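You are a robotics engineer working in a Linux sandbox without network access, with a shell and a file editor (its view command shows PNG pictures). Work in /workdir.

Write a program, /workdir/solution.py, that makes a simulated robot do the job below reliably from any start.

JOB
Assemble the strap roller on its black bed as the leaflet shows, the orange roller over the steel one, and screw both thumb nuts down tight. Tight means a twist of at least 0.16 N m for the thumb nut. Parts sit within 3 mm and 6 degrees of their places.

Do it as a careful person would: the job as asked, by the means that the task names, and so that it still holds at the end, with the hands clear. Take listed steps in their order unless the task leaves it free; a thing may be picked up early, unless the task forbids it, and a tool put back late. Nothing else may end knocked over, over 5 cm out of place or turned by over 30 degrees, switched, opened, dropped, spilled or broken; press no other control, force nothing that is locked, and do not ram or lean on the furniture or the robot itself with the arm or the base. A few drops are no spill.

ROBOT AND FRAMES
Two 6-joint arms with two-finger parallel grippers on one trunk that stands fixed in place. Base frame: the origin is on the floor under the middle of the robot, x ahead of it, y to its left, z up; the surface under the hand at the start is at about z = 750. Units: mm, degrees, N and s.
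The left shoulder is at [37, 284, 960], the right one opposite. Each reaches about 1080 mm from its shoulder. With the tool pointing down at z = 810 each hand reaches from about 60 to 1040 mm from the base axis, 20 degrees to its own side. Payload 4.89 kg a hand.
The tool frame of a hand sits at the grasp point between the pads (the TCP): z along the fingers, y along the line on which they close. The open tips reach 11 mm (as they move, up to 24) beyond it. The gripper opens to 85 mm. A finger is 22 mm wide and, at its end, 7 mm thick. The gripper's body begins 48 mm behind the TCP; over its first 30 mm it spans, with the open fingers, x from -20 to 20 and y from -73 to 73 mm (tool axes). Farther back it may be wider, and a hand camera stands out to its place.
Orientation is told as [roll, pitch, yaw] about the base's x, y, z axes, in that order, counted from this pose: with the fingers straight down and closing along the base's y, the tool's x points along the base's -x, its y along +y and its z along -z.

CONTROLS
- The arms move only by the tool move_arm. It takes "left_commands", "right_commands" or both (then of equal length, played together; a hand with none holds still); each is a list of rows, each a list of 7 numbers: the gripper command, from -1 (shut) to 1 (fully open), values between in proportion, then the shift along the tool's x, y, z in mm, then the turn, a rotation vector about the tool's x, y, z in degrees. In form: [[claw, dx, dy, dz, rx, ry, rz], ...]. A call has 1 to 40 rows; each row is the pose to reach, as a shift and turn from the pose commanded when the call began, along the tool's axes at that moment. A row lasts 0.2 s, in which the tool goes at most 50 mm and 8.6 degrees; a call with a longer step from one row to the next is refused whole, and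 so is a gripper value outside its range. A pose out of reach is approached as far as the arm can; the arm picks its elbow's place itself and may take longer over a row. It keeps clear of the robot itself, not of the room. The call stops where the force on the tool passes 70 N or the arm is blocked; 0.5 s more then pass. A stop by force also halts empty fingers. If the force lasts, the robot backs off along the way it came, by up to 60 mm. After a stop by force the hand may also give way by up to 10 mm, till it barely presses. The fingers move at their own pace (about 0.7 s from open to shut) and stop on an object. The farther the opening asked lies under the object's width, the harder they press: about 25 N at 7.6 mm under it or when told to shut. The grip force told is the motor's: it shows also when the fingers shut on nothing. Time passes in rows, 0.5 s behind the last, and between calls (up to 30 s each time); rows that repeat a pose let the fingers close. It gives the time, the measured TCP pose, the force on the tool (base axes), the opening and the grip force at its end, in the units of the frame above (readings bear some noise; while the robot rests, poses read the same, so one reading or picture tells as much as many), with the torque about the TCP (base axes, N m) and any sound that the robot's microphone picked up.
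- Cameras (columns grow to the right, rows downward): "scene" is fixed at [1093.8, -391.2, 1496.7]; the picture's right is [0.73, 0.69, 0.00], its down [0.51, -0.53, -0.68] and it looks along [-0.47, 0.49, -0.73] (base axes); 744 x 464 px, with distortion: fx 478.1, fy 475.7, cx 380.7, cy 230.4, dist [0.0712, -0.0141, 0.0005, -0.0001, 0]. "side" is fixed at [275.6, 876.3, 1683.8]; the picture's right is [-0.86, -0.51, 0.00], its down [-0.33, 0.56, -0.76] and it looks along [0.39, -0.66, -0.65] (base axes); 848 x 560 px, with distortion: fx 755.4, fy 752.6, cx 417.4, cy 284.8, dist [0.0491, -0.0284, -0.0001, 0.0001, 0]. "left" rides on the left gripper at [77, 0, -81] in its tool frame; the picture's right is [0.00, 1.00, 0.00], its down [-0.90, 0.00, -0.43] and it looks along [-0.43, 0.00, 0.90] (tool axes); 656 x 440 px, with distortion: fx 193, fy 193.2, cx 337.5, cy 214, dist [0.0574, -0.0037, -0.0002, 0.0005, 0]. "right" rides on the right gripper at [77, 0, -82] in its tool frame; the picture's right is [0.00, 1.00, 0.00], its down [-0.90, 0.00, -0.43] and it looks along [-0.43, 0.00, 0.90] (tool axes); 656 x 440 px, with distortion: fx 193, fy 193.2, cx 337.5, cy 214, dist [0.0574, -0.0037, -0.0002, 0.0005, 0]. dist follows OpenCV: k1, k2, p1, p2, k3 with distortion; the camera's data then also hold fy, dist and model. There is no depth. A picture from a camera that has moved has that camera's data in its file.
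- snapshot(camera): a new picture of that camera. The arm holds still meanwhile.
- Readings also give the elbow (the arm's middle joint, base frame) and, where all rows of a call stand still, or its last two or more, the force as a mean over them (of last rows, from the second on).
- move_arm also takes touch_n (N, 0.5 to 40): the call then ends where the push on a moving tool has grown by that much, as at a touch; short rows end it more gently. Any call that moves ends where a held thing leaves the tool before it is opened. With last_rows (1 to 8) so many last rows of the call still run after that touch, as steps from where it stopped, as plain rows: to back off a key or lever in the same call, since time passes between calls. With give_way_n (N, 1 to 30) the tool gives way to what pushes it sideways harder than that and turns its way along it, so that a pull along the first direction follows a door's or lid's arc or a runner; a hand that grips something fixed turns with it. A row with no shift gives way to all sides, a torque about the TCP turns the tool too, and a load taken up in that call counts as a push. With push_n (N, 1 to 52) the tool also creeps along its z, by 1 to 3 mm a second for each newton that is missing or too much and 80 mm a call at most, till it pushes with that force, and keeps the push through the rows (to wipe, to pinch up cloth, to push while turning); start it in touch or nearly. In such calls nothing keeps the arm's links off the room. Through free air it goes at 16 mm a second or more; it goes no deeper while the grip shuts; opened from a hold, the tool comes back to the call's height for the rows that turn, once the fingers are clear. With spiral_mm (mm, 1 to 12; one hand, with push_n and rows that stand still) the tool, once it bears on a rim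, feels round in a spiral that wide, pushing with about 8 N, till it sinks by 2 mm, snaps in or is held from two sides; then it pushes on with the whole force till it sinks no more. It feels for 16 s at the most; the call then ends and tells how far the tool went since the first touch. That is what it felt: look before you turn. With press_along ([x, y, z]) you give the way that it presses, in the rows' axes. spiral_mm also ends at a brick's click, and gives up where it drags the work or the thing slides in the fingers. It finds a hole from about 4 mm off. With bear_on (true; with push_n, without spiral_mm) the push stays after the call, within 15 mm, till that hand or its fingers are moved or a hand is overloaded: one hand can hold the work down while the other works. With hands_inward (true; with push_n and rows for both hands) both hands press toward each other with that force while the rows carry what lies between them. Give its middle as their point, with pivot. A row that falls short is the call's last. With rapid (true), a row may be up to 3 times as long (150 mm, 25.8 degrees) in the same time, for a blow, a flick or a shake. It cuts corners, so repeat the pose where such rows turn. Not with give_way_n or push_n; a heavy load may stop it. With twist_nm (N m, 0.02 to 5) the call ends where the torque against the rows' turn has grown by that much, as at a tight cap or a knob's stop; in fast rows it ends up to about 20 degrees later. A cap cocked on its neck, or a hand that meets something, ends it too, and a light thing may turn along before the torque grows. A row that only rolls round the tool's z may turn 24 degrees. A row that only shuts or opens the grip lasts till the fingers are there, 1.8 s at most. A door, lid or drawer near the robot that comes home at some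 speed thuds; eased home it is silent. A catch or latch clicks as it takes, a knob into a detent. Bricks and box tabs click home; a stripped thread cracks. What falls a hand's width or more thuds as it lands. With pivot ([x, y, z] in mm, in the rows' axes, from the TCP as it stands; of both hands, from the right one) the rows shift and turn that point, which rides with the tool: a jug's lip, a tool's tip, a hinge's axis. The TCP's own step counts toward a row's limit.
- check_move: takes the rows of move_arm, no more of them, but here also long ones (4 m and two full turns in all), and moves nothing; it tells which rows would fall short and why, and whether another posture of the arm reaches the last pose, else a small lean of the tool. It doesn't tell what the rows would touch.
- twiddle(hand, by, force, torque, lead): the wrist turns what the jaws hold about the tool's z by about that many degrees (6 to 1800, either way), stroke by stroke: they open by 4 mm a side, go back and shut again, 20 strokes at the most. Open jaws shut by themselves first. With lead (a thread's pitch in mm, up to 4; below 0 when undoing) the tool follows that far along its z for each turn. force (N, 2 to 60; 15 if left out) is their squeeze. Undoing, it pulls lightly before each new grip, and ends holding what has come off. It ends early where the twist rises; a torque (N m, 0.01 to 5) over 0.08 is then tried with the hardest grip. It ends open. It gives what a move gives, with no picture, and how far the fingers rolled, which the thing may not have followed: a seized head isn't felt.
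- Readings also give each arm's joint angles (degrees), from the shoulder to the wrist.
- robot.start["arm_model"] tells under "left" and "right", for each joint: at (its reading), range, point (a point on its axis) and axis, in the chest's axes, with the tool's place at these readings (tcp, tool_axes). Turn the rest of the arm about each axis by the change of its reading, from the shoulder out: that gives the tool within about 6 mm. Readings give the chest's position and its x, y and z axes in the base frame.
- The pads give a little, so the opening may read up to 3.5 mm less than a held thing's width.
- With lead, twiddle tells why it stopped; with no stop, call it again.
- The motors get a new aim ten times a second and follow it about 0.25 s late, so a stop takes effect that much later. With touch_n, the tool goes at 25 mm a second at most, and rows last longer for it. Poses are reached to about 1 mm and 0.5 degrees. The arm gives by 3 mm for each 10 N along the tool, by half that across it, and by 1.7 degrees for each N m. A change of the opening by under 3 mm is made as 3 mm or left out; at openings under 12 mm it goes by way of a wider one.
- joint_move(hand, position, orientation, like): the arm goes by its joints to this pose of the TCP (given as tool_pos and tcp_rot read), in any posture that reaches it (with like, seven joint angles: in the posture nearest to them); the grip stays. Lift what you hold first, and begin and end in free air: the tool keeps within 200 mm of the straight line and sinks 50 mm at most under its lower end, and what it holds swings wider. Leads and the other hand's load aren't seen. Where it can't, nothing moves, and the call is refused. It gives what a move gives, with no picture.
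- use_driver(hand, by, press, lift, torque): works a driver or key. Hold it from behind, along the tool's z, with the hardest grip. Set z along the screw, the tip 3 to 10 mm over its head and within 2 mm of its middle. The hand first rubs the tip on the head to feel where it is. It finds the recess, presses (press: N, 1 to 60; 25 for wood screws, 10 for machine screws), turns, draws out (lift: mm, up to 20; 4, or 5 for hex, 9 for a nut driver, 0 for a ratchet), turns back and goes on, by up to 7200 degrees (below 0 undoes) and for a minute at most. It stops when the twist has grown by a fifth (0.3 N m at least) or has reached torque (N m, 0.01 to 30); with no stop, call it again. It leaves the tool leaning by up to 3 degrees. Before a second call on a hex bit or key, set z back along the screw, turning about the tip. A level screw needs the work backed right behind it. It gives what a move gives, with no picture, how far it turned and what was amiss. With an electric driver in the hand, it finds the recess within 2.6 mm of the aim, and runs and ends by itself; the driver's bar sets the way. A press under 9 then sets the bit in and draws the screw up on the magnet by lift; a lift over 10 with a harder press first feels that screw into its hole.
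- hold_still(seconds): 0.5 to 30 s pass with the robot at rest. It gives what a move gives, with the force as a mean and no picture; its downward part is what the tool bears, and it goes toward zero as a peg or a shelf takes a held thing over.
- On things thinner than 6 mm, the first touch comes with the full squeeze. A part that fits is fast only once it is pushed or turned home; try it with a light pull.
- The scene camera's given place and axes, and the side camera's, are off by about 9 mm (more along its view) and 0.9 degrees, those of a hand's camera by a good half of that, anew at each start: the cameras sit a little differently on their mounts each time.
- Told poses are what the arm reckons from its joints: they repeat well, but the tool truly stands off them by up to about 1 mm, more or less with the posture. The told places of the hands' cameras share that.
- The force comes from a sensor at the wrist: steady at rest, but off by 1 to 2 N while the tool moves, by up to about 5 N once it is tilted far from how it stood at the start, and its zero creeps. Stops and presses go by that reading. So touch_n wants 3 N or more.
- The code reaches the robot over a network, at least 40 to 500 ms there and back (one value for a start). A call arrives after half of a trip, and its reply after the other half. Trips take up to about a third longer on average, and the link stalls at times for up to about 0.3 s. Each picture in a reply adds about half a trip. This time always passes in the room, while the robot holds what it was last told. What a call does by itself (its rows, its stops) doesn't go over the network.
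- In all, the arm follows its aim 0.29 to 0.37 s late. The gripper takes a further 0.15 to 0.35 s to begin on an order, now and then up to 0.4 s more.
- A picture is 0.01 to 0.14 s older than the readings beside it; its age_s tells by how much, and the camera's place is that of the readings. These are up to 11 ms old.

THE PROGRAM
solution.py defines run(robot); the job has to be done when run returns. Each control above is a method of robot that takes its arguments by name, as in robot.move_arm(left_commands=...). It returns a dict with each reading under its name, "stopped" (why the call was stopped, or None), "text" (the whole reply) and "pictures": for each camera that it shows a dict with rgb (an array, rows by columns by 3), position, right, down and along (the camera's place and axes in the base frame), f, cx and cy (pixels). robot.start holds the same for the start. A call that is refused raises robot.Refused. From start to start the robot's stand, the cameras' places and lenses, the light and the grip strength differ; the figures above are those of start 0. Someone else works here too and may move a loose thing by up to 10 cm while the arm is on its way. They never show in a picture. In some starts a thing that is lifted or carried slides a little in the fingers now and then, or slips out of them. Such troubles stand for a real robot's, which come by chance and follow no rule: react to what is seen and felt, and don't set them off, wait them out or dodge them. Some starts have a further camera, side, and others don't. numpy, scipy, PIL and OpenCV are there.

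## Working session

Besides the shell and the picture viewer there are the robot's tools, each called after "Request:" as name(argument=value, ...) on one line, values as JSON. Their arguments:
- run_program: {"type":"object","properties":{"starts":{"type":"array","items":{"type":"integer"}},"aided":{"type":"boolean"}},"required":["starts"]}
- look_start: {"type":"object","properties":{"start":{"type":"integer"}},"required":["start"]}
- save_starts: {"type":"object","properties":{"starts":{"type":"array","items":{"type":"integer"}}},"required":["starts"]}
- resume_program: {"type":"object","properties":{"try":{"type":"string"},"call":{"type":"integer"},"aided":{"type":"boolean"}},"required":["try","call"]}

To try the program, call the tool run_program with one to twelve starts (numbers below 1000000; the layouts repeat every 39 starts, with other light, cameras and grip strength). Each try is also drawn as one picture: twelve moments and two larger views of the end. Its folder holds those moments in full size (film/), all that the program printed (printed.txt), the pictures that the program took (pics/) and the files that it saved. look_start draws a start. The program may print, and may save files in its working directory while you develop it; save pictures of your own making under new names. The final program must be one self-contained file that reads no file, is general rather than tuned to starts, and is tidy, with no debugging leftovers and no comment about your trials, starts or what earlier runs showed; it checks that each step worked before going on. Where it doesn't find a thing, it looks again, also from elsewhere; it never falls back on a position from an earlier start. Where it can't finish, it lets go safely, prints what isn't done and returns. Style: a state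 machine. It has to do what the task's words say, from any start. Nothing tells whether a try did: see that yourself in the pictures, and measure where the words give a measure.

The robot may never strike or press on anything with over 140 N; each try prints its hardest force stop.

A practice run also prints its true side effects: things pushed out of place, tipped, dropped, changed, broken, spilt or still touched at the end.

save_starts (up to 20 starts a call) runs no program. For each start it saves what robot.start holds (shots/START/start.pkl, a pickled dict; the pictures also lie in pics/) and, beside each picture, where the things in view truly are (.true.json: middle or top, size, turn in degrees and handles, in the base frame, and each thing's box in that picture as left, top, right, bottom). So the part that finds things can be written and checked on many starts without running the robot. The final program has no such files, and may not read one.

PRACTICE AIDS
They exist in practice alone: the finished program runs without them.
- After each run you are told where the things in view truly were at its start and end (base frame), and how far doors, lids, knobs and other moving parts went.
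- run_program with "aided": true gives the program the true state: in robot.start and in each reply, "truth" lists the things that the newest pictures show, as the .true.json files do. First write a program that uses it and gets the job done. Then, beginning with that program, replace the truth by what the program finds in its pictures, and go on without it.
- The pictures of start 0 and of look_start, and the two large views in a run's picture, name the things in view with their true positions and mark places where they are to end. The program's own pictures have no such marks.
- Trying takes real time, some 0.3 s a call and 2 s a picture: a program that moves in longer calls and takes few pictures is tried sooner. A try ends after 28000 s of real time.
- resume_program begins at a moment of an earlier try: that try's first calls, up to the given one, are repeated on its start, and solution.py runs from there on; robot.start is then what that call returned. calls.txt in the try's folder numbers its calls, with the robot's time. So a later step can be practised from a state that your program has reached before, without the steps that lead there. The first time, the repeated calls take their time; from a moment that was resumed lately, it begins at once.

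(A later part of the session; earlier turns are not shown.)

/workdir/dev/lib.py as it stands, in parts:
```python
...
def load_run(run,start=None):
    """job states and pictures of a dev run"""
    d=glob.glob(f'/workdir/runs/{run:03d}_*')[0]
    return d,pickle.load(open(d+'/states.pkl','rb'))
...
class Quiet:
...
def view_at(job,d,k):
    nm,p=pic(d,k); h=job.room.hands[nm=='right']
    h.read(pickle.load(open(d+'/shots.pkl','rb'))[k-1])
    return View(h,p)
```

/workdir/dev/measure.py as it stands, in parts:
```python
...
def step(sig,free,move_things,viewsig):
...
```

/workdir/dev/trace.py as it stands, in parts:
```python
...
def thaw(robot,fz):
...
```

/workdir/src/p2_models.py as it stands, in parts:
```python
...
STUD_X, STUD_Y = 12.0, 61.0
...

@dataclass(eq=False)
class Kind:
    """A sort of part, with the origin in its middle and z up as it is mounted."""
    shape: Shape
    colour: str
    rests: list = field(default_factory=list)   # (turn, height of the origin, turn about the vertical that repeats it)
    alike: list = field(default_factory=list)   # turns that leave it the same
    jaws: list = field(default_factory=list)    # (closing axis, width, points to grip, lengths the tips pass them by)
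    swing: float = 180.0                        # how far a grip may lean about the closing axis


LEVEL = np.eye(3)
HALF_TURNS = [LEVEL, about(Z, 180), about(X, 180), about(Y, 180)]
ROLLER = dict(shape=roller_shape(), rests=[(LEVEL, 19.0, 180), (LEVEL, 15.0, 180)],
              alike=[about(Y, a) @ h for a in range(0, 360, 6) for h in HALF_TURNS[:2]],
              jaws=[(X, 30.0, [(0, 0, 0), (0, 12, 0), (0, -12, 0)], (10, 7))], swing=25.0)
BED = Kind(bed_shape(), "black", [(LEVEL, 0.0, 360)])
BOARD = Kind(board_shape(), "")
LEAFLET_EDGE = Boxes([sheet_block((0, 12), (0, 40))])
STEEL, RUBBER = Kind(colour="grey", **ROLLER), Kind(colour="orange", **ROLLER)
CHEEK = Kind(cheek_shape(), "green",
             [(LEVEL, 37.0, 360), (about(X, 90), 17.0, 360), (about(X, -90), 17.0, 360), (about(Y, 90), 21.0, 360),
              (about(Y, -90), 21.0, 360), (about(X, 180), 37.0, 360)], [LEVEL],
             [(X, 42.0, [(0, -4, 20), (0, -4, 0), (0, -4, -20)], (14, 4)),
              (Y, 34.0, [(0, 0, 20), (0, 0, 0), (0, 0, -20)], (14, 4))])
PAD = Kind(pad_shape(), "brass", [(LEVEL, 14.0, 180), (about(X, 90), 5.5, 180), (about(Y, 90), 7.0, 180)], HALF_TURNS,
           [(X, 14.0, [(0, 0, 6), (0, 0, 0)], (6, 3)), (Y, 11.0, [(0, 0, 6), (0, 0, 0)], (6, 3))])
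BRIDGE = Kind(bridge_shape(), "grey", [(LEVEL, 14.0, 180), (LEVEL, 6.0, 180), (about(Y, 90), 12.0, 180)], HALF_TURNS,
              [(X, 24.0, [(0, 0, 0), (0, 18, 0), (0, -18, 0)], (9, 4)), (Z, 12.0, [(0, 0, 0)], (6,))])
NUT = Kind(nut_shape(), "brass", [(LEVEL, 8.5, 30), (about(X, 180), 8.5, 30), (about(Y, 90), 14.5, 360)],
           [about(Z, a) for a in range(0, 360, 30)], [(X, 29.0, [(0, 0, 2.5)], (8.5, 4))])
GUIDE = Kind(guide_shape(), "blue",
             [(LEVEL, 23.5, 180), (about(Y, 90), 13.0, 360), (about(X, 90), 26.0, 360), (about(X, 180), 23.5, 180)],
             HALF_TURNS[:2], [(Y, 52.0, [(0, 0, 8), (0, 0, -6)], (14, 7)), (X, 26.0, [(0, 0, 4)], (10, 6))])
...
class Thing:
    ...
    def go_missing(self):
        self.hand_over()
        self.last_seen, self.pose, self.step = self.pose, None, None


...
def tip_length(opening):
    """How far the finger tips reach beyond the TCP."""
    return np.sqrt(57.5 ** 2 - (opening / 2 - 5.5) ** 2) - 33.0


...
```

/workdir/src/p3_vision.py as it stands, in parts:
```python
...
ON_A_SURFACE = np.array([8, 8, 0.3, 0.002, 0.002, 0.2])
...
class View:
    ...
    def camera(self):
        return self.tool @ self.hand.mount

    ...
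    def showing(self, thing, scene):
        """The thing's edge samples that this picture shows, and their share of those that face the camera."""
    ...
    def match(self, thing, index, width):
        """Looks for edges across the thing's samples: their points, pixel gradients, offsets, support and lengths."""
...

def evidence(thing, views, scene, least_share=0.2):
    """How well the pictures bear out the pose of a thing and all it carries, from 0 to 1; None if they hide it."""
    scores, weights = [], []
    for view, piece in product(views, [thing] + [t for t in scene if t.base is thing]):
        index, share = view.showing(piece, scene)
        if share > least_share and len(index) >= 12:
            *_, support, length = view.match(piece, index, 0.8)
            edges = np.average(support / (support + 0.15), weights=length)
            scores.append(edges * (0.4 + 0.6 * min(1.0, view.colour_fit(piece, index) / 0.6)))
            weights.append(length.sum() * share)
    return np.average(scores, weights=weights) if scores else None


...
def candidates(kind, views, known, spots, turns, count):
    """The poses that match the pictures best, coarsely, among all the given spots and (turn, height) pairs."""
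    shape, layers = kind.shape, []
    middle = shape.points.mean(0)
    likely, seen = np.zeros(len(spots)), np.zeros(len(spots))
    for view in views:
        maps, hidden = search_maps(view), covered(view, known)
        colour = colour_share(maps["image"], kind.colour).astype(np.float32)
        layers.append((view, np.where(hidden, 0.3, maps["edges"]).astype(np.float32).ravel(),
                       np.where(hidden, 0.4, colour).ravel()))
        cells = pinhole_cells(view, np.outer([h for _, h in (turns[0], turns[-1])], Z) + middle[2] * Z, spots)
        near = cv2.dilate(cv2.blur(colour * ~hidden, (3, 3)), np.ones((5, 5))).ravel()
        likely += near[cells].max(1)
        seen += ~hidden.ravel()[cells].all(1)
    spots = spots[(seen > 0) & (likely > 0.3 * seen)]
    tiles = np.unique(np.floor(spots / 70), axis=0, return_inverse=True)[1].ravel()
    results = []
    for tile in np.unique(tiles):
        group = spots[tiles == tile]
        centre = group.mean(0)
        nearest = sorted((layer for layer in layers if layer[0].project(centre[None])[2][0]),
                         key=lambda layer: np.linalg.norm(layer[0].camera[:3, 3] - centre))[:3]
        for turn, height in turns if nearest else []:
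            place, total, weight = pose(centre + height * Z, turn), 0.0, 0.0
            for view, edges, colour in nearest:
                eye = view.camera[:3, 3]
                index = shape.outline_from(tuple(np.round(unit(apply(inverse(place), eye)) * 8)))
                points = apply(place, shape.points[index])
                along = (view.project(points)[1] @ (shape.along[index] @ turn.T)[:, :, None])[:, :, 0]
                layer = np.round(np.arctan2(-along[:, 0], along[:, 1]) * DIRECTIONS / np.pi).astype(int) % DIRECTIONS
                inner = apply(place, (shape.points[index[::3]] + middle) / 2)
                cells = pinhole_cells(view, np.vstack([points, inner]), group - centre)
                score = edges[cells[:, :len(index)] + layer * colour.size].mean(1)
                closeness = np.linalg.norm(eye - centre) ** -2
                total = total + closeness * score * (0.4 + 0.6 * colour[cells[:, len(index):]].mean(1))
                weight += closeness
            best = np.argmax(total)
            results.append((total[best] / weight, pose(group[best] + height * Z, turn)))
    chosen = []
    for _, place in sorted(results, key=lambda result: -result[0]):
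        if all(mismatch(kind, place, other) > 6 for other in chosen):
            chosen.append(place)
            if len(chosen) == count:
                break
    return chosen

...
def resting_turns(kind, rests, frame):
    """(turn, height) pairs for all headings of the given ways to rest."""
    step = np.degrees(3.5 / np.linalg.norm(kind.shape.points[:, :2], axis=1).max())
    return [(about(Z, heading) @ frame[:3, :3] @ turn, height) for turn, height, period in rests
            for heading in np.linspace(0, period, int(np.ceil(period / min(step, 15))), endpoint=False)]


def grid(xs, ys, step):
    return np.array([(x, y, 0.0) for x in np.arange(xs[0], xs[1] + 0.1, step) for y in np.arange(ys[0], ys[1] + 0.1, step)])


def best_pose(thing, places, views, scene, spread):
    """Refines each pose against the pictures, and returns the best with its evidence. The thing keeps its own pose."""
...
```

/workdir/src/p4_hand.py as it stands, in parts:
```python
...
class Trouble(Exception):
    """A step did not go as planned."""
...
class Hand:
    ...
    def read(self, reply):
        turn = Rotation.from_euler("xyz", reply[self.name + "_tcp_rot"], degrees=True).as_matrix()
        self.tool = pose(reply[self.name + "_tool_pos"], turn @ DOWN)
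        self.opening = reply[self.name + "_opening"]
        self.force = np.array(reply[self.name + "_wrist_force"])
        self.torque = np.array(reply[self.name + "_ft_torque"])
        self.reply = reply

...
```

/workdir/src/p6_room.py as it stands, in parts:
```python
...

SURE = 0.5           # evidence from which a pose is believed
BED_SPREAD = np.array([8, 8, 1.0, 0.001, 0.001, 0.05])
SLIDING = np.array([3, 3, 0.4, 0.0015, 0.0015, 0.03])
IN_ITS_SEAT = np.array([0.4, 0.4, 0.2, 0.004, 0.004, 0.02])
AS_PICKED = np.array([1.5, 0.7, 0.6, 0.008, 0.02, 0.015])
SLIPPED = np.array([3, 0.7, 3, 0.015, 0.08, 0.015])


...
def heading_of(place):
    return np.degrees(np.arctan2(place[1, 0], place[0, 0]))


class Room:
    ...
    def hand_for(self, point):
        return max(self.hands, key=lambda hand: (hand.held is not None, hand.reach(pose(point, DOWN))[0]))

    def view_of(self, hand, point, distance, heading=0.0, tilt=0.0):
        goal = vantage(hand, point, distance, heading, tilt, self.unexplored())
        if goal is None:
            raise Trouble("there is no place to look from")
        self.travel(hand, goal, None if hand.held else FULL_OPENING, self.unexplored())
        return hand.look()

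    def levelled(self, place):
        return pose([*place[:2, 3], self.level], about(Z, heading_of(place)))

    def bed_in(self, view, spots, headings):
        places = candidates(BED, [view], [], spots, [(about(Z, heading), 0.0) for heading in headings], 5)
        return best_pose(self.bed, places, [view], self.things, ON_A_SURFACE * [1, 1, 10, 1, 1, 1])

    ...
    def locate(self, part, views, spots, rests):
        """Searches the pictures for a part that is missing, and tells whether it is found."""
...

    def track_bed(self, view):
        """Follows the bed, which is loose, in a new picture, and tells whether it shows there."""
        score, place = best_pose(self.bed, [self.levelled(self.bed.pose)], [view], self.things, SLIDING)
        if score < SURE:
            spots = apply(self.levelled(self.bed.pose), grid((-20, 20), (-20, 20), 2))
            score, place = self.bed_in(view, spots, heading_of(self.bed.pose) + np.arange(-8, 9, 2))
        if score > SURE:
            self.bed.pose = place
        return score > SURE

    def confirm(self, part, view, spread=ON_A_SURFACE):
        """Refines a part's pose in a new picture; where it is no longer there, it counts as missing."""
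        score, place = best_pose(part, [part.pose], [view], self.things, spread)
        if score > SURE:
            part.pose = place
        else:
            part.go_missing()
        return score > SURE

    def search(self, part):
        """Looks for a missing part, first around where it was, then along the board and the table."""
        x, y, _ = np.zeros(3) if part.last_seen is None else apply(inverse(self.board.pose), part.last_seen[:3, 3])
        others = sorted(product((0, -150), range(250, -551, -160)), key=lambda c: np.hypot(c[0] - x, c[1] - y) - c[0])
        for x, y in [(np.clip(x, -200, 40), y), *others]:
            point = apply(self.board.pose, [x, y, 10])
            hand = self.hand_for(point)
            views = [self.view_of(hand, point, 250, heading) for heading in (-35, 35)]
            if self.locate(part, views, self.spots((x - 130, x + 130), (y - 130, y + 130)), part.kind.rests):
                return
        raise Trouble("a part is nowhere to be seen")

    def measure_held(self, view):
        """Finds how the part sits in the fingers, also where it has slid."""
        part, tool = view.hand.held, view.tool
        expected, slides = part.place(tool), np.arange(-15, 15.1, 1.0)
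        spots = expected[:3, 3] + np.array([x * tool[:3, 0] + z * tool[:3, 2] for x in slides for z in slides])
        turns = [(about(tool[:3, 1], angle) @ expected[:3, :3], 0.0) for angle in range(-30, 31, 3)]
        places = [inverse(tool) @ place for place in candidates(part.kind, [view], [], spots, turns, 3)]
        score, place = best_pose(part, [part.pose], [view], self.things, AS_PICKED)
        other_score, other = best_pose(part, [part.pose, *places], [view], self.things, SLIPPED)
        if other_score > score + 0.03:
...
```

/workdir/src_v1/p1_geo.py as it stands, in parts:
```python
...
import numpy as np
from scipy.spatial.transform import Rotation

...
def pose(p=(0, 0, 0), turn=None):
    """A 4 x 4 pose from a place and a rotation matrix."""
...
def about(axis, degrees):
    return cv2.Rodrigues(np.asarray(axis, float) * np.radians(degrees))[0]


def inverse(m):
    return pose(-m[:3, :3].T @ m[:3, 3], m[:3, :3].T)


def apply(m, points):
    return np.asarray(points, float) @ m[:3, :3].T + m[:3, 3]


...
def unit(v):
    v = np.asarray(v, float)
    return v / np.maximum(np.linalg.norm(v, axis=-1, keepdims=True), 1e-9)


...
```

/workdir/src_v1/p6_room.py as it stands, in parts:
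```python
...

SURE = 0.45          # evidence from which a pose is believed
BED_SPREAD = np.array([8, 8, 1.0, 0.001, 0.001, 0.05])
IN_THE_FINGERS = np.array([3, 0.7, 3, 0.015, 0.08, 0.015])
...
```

```bash
cd /workdir && ls runs/006_start2; grep -n -i "left the\|TROUBLE\|thud\|sound" runs/006_start2/printed.txt runs/006_start2/log.txt runs/006_start2/calls.txt 2>/dev/null | cut -c1-260 | head -20; wc -l runs/006_start2/calls.txt; sed -n 1,12p runs/006_start2/calls.txt | cut -c1-200; grep -n "def run" -A60 runs/006_start2/solution.py | tail -75
```

```text
calls.txt
film
film.png
pics
printed.txt
solution.py
runs/006_start2/printed.txt:34:cheek show [0. 0. 0.] [0. 0. 0.] [-0.4, -1.3, 2.1] T=[-0.06, 0.0, 0.06] o=27.5 g=1.6 stop=stopped in row 10 (right hand): the held thing left the tool; the commanded pose is now the measured one 62.6
81 runs/006_start2/calls.txt
1 2.0 s move_arm
2 3.6 s move_arm
3 5.0 s move_arm
4 6.4 s move_arm
5 7.8 s move_arm
6 10.4 s hold_still
7 11.6 s move_arm
8 12.8 s move_arm
9 14.0 s move_arm
10 15.2 s move_arm
11 16.4 s move_arm
12 17.6 s move_arm
103:def run(robot):
104-    L=Arm(robot,'left'); A=Arm(robot,'right'); b=np.array([760,55,774.]); shots=[]
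105-    def cl(w): return 2*w/85-1
106-    def snap(a,name): shots.append((a.hand,name,robot.snapshot(camera=a.hand)['pictures'][a.hand],a.meas()))
107-    def rep(a,tag):
108-        m=a.meas(); print(tag,np.round(m[0]-a.p,1),np.round(np.degrees(Rot.from_matrix(m[1]@a.R.T).as_rotvec()),2),a.brief().split('F=')[1], a.last['clock'])
109-    A.go([450,-450,1050]); L.go([700,200,1000]); rep(L,'big')
110-    for i in range(3): L.path([(None,None,None)]*3); rep(L,'still')
111-    L.last=robot.hold_still(seconds=2); rep(L,'hold')
112-    for d in [(.3,0,0)]*4+[(-.3,0,0)]*3+[(0,1,0)]*3+[(0,-1,0)]*2+[(0,0,-5)]*3+[(0,0,-30)]+[(30,0,0),(-30,0,0)]:
113-        L.path([(L.p+d,None,None),(None,None,None)]); rep(L,str(d))
114-    for w in(70,56,40,24,14,0,85):
115-        L.go(None,None,cl(w)); rep(L,f'w{w}'); snap(L,f'w{w}')
116-    # undersides
117-    L.go([560,130,880],rz(-90)@orient(0,-75,0))
118-    for name,p,yaw,w in [('cheek',[45-5,-132,70],0,42),('guide',[-30,-380,45],90,52),('nut',[57,-390,26],0,29),('bridge',[-55,-245,33],90,24)]:
119-        p=b+p; R=orient(0,0,yaw)
120-        A.path([([*A.p[:2],1000],None,None),([*p[:2],1000],R,cl(w+16)),(p+[0,0,40],None,None)]); A.go(p,step=10); rep(A,name+' at')
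121-        A.go(None,None,-1); rep(A,name+' shut'); snap(A,name)
122-        A.go(p+[0,0,30],step=10); A.go([*p[:2],1000]); rep(A,name+' up')
123-        Rs=rz(70)@orient(0,-65,0)
124-        A.go([600,-110 if name!='bridge' else -100,1000],R); A.go([570,-100 if name=='cheek' else -70,940],Rs); rep(A,name+' show'); snap(L,name+' under'); snap(A,name+' held')
125-        A.go([600,-110,1000],R); A.path([([*p[:2],1000],R,None),(p+[0,0,20],None,None)]); A.go(p+[0,0,-2],step=2,touch_n=4); rep(A,name+' down'); print(A.last['text'][-300:])
126-        A.go(None,None,cl(w+16)); A.go(p+[0,0,60])
127-    pickle.dump(shots,open('shots.pkl','wb'))
128-    A.go([500,-450,1050]); L.go([560,200,1050],R0)
129-    L.go([b[0]-80,b[1]+40,900],orient(0,0,90),-1); L.go([b[0]-80,b[1]+40,774+35]); rep(L,'push0')
130-    L.go([b[0]-45,b[1]+40,774+35],step=1,touch_n=25); rep(L,'push'); L.go([b[0]-80,b[1]+40,774+35]); L.go([b[0]-80,b[1]+40,950]); snap(L,'end')
```

```bash
cd /workdir && sed -n 30,70p runs/006_start2/printed.txt | cut -c1-220
```

```text
w85 [-0.2 -0.2  0.2] [0. 0. 0.] [0.2, 0.0, 0.1] T=[0.03, 0.01, -0.01] o=85.3 g=0.0 stop=None 43.5
cheek at [ 0.   0.1 -0.3] [0. 0. 0.] [0.3, -0.1, 0.8] T=[0.01, 0.05, 0.01] o=58.4 g=0.0 stop=None 53.2
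cheek shut [-0.1  0.1 -0.1] [0.1 0.  0. ] [0.1, 0.1, 0.8] T=[0.02, 0.02, 0.01] o=42.0 g=23.5 stop=None 55.2
cheek up [0.1 0.1 0.3] [ 0.1  0.1 -0. ] [0.2, 0.0, -2.2] T=[0.01, 0.03, -0.01] o=42.0 g=23.8 stop=None 58.2
cheek show [0. 0. 0.] [0. 0. 0.] [-0.4, -1.3, 2.1] T=[-0.06, 0.0, 0.06] o=27.5 g=1.6 stop=stopped in row 10 (right hand): the held thing left the tool; the commanded pose is now the measured one 62.6
cheek down [0.6 0.4 0. ] [ 0.1 -0.1 -0.1] [0.2, 0.2, 0.6] T=[-0.03, 0.02, 0.01] o=0.0 g=17.7 stop=None 71.5
ening: 0.0
right_gripper_force: 17.7
right_joint angles: [15.4, 52.4, 0.0, 57.8, 110.3, 89.9, 15.5]
right_elbow: [383.0, -323.9, 1219.0]
right joints allow a turn about the tool's z of: [160.0, -190.0]
chest position: [-0.2, 0.1, 959.9]
chest axes: [[1.0, 0.0, 0.0], [0.0, 1.0, 0.0], [0.0, 0.0, 1.0]]
guide at [ 0.1  0.1 -0.1] [ 0.2 -0.   0. ] [0.2, 0.2, 0.2] T=[-0.03, 0.02, 0.01] o=67.6 g=0.0 stop=None 80.7
guide shut [ 0.2  0.1 -0.1] [ 0.2 -0.   0. ] [0.4, -0.2, 0.4] T=[0.02, 0.04, 0.0] o=52.1 g=23.8 stop=None 82.7
guide up [ 0.2  0.  -0.8] [ 0.2 -0.   0. ] [0.2, 0.1, -0.7] T=[-0.01, 0.02, -0.02] o=52.1 g=23.9 stop=None 86.0
guide show [ 0.1  0.  -0.3] [-0.39  0.1  -0.09] [0.3, -2.1, 2.2] T=[-0.13, 0.01, 0.14] o=0.0 g=12.9 stop=None 90.6
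guide down [-0.4 -0.3 -0.4] [-0.  -0.1  0. ] [-0.1, -0.3, 0.8] T=[0.04, -0.02, 0.0] o=0.0 g=12.7 stop=None 99.6
ening: 0.0
right_gripper_force: 12.7
right_joint angles: [-3.4, 36.7, 0.0, 91.5, 128.3, 89.9, -93.4]
right_elbow: [313.9, -428.0, 1300.9]
right joints allow a turn about the tool's z of: [260.0, -80.0]
chest position: [-0.2, 0.1, 959.9]
chest axes: [[1.0, 0.0, 0.0], [0.0, 1.0, 0.0], [0.0, 0.0, 1.0]]
nut at [ 0.3  0.  -0.4] [0.  0.2 0. ] [0.3, -0.1, 0.4] T=[0.01, 0.03, 0.0] o=44.7 g=0.1 stop=None 109.0
nut shut [ 0.3 -0.1 -0.2] [0.  0.1 0. ] [0.2, 0.0, 0.3] T=[0.0, 0.02, 0.01] o=30.0 g=23.1 stop=None 110.4
nut up [-0.6  0.1 -0.4] [0.  0.2 0. ] [0.7, -0.1, -0.6] T=[0.01, 0.1, -0.01] o=30.0 g=23.9 stop=None 113.7
nut show [-0.8 -0.4  0.2] [ 0.13 -0.23 -0.06] [0.5, -1.8, 1.2] T=[-0.11, 0.02, 0.15] o=30.0 g=23.7 stop=None 119.0
Traceback (most recent call last):
  File "solution.py", line 125, in run
    A.go([600,-110,1000],R); A.path([([*p[:2],1000],R,None),(p+[0,0,20],None,None)]); A.go(p+[0,0,-2],step=2,touch_n=4); rep(A,name+' down'); print(A.last['text'][-300:])
                                                                                      ~~~~^^^^^^^^^^^^^^^^^^^^^^^^^^^^^
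  File "solution.py", line 38, in go
    return s.path([(p,R,claw)],**kw)
           ~~~~~~^^^^^^^^^^^^^^^^^^^
  File "solution.py", line 30, in path
```

```bash
cd /workdir && python3 - <<'E'
import re
def sub(f,a,b,n=1):
    s=open(f).read(); assert s.count(a)>=1,(f,a); open(f,'w').write(s.replace(a,b) if n==0 else s.replace(a,b,n))
f='src/p2_models.py'
s=open(f).read()
a=s.index('@dataclass(eq=False)\nclass Step'); b=s.index('@dataclass(eq=False)\nclass Thing')
s=s[:a]+'''@dataclass(eq=False)
class Step:
    """One part's place in the leaflet."""
    name: str
    kind: Kind
    seat: np.ndarray       # in the bed's frame
    entry: float           # how far above the seat it first meets its guides
    last_rim: float        # how far above the seat it passes the last edge that can catch it
    slots: tuple = ()      # the sides of the cheeks whose slots guide it


STEPS = [
    Step("left cheek", CHEEK, pose([STUD_X, 54, 62]), 119, 12),
    Step("right cheek", CHEEK, pose([STUD_X, -54, 62], about(Z, 180)), 119, 12),
    Step("steel roller", STEEL, pose([STUD_X, 0, 51]), 63, 53, (1, -1)),
    Step("orange roller", RUBBER, pose([STUD_X, 0, 81]), 33, 23, (1, -1)),
    Step("left pressure pad", PAD, pose([STUD_X, 43, 102]), 11, 10, (1,)),
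    Step("right pressure pad", PAD, pose([STUD_X, -43, 102]), 11, 10, (-1,)),
    Step("bridge bar", BRIDGE, pose([STUD_X, 0, 122]), 28, 8.5),
    Step("left thumb nut", NUT, pose([STUD_X, STUD_Y, 136.5]), 16, 15),
    Step("right thumb nut", NUT, pose([STUD_X, -STUD_Y, 136.5]), 16, 15),
    Step("strap guide", GUIDE, pose([-30, 0, 48.5]), 12, 10),
]
PITCH, THREAD_START = 1.25, 8.0   # a nut meets the thread this far above its seat


'''+s[b:]
open(f,'w').write(s)
f='src/p3_vision.py'
sub(f,'''            *_, support, length = view.match(piece, index, 0.8)
            edges = np.average(support / (support + 0.15), weights=length)
''','''            _, gradient, _, support, length = view.match(piece, index, 0.8)
            edges = balanced_mean(support / (support + 0.15), length, unit(gradient))
''')
sub(f,'''def evidence(thing''','''def balanced_mean(values, weights, directions):
    """Halfway between the mean of the values and their mean in the direction where they are lowest."""
    mean = np.average(values, weights=weights)
    floor = 0.04 * weights.sum() * np.eye(3)
    found, whole = (directions.T @ (directions * w[:, None]) for w in (weights * values, weights))
    return (mean + eigh(found + mean * floor, whole + floor, eigvals_only=True)[0]) / 2


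def evidence(thing''')
sub('src/p1_geo.py','from scipy.spatial','from scipy.linalg import eigh\nfrom scipy.spatial')
E
cat > dev/t12.py <<'E'
exec(open('/workdir/dev/lib.py').read())
import io,contextlib
bm=balanced_mean
def parts3(th,v,sc):
    global balanced_mean
    out=[]
    for fn in (lambda a,w,d:np.average(a,weights=w), bm, lambda a,w,d:2*bm(a,w,d)-np.average(a,weights=w)):
        balanced_mean=fn; e=evidence(th,[v],sc); out.append(e or 0)
    balanced_mean=bm
    return np.round(out,2)
run=int(sys.argv[1]); d,F=load_run(run)
log=open(d+'/log.txt').read()
import re
pics=[(int(a),int(b)) for a,b in re.findall(r'#(\d+) pic (\d+)',log)]
off=pics[0][1]-1
for n,k in pics:
    nxt=[(nm,z) for nm,z in F if z['n']>=n]; prv=[(nm,z) for nm,z in F if z['n']<n]
    if not nxt or prv[-1][0] in('survey','search'): continue
    job=thaw(Quiet(),copy.deepcopy(nxt[0][1])); v=view_at(job,d,k-off)
    p=job.part
    print(k,prv[-1][0],job.step.name,'part',parts3(p,v,job.room.things) if p.pose is not None else None,'bed',parts3(job.room.bed,v,job.room.things))
E
python3 dev/t12.py 15
```

```text
17 approach steel roller part [0.63 0.58 0.52] bed [0 0 0]
18 align steel roller part [0.66 0.64 0.61] bed [0.75 0.73 0.71]
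19 check steel roller part [0.76 0.74 0.71] bed [0.75 0.74 0.72]
20 approach orange roller part [0.7  0.67 0.63] bed [0 0 0]
21 align orange roller part [0.68 0.66 0.63] bed [0.76 0.74 0.72]
22 check orange roller part [0.78 0.75 0.71] bed [0.74 0.72 0.7 ]
23 approach left pressure pad part [0.73 0.72 0.71] bed [0.4  0.32 0.23]
24 align left pressure pad part [0.7  0.68 0.67] bed [0.74 0.7  0.65]
25 check left pressure pad part [0.7  0.69 0.67] bed [0.76 0.73 0.7 ]
26 approach right pressure pad part [0.61 0.59 0.57] bed [0.24 0.2  0.17]
27 align right pressure pad part [0.71 0.65 0.58] bed [0.62 0.54 0.46]
28 align right pressure pad part [0.65 0.62 0.6 ] bed [0.65 0.61 0.57]
29 align right pressure pad part [0.54 0.53 0.51] bed [0.69 0.66 0.63]
30 check right pressure pad part [0.5  0.31 0.13] bed [0.69 0.64 0.6 ]
31 approach bridge bar part [0.78 0.74 0.7 ] bed [0 0 0]
32 align bridge bar part [0.74 0.74 0.73] bed [0.7  0.68 0.65]
33 check bridge bar part [0.79 0.79 0.79] bed [0.67 0.61 0.56]
34 approach bridge bar part [0.77 0.67 0.57] bed [0.69 0.64 0.6 ]
35 align bridge bar part [0.77 0.75 0.73] bed [0.62 0.58 0.54]
36 check bridge bar part [0.75 0.68 0.62] bed [0.72 0.67 0.61]
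37 approach left thumb nut part [0.75 0.74 0.73] bed [0 0 0]
38 approach left thumb nut part None bed [0 0 0]
41 approach left thumb nut part [0.79 0.77 0.75] bed [0 0 0]
42 align left thumb nut part [0.75 0.74 0.72] bed [0.62 0.57 0.51]
```

```bash
cd /workdir && python3 - <<'E'
def sub(f,a,b):
    s=open(f).read(); assert s.count(a)==1,(f,a,s.count(a)); open(f,'w').write(s.replace(a,b))
f='src/p3_vision.py'
sub(f,'among all the given spots and (turn, height) pairs','among all the given spots and (turn, offset) pairs')
sub(f,"np.outer([h for _, h in (turns[0], turns[-1])], Z) + middle[2] * Z, spots)","np.array([turns[0][1], turns[-1][1]]) + middle[2] * Z, spots)")
sub(f,"for turn, height in turns if nearest else []:\n            place, total, weight = pose(centre + height * Z, turn)","for turn, offset in turns if nearest else []:\n            place, total, weight = pose(centre + offset, turn)")
sub(f,"pose(group[best] + height * Z, turn)","pose(group[best] + offset, turn)")
sub(f,'''"""(turn, height) pairs for all''','''"""(turn, offset) pairs for all''')
sub(f,"@ turn, height) for turn, height, period in rests","@ turn, height * Z) for turn, height, period in rests")
f='src/p6_room.py'
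sub(f,"SURE = 0.5 ","SURE = 0.45")
sub(f,"SLIDING = np.array([3, 3, 0.4, 0.0015, 0.0015, 0.03])","SLIDING = np.array([3, 3, 0.15, 0.001, 0.001, 0.03])")
sub(f,'''AS_PICKED = np.array([1.5, 0.7, 0.6, 0.008, 0.02, 0.015])
SLIPPED = np.array([3, 0.7, 3, 0.015, 0.08, 0.015])
''','''IN_THE_FINGERS = np.array([0.8, 0.7, 1.5, 0.008, 0.03, 0.015])
''')
sub(f,"[(about(Z, heading), 0.0) for heading in headings]","[(about(Z, heading), 0 * Z) for heading in headings]")
s=open(f).read()
a=s.index('    def track_bed')
s=s[:a]+'''    def track_bed(self, view):
        """Follows the bed, which is loose, in a new picture, and tells whether it shows there."""
        score, place = best_pose(self.bed, [self.levelled(self.bed.pose)], [view], self.things, SLIDING)
        for reach, step, turn in ((20, 2, 8), (120, 3, 40)):
            if score < SURE:
                spots = apply(self.levelled(self.bed.pose), grid((-reach, reach), (-reach, reach), step))
                _, place = self.bed_in(view, spots, heading_of(self.bed.pose) + np.arange(-turn, turn + 1, 2))
                if place is not None:
                    score, place = best_pose(self.bed, [self.levelled(place)], [view], self.things, SLIDING)
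        if score > SURE:
            self.bed.pose = place
        return score > SURE

    def look_for_bed(self, hand):
        """Follows the bed from higher up and from other sides."""
        point = apply(self.bed.pose, [0, 0, 45])
        if not any(self.track_bed(self.view_of(hand, point, 320, heading)) for heading in (0, 70, -70)):
            raise Trouble("the bed is not where it was")

    def confirm(self, part, view, spread=ON_A_SURFACE):
        """Refines a part's pose in a new picture; where it is no longer there, it counts as missing."""
        score, place = best_pose(part, [part.pose], [view], self.things, spread)
        if score > SURE:
            part.pose = place
        else:
            part.go_missing()
        return score > SURE

    def review(self, view):
        """Loose parts that a picture should show clearly, and does not, count as missing."""
        for part in self.parts:
            if part.pose is not None and part.step is None and part.holder is None:
                near = np.linalg.norm(part.pose[:3, 3] - view.camera[:3, 3]) < 260
                if near and view.showing(part, self.things)[1] > 0.8:
                    if best_pose(part, [part.pose], [view], self.things, ON_A_SURFACE / 3)[0] < SURE / 2:
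                        part.go_missing()

    def search(self, part):
        """Looks for a missing part, first around where it was, then along the board and the table."""
        x, y, _ = np.zeros(3) if part.last_seen is None else apply(inverse(self.board.pose), part.last_seen[:3, 3])
        others = sorted(product((0, -150), range(250, -551, -160)), key=lambda c: np.hypot(c[0] - x, c[1] - y) - c[0])
        for x, y in [(np.clip(x, -200, 40), y), *others]:
            point = apply(self.board.pose, [x, y, 10])
            hand = self.hand_for(point)
            views = [self.view_of(hand, point, 250, heading) for heading in (-35, 35)]
            if self.locate(part, views, self.spots((x - 130, x + 130), (y - 130, y + 130)), part.kind.rests):
                return
        raise Trouble("a part is nowhere to be seen")

    def measure_held(self, view):
        """Finds how the part sits in the fingers, where it may have slid down or swung, and tells whether it shows."""
        part, tool = view.hand.held, view.tool
        expected, pads = part.place(tool), apply(tool, (tip_length(view.opening) - 8) * Z)
        spots = np.array([pads + x * tool[:3, 0] - z * Z for x in np.arange(-2, 2.1) for z in np.arange(-8, 18.1)])
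        swings = [about(tool[:3, 1], angle) for angle in range(-45, 46, 3)]
        turns = [(swing @ expected[:3, :3], swing @ (expected[:3, 3] - pads)) for swing in swings]
        places = [inverse(tool) @ place for place in candidates(part.kind, [view], [], spots, turns, 3)]
        score, place = best_pose(part, [part.pose], [view], self.things, IN_THE_FINGERS)
        other_score, other = best_pose(part, places, [view], self.things, IN_THE_FINGERS)
        if other_score > score + 0.06:
            score, place = other_score, other
        if score > SURE:
            part.pose = place
        return score > SURE
'''
open(f,'w').write(s)
E
grep -n "SURE =" src/p6_room.py
```

```text
5:SURE = 0.45          # evidence from which a pose is believed
```

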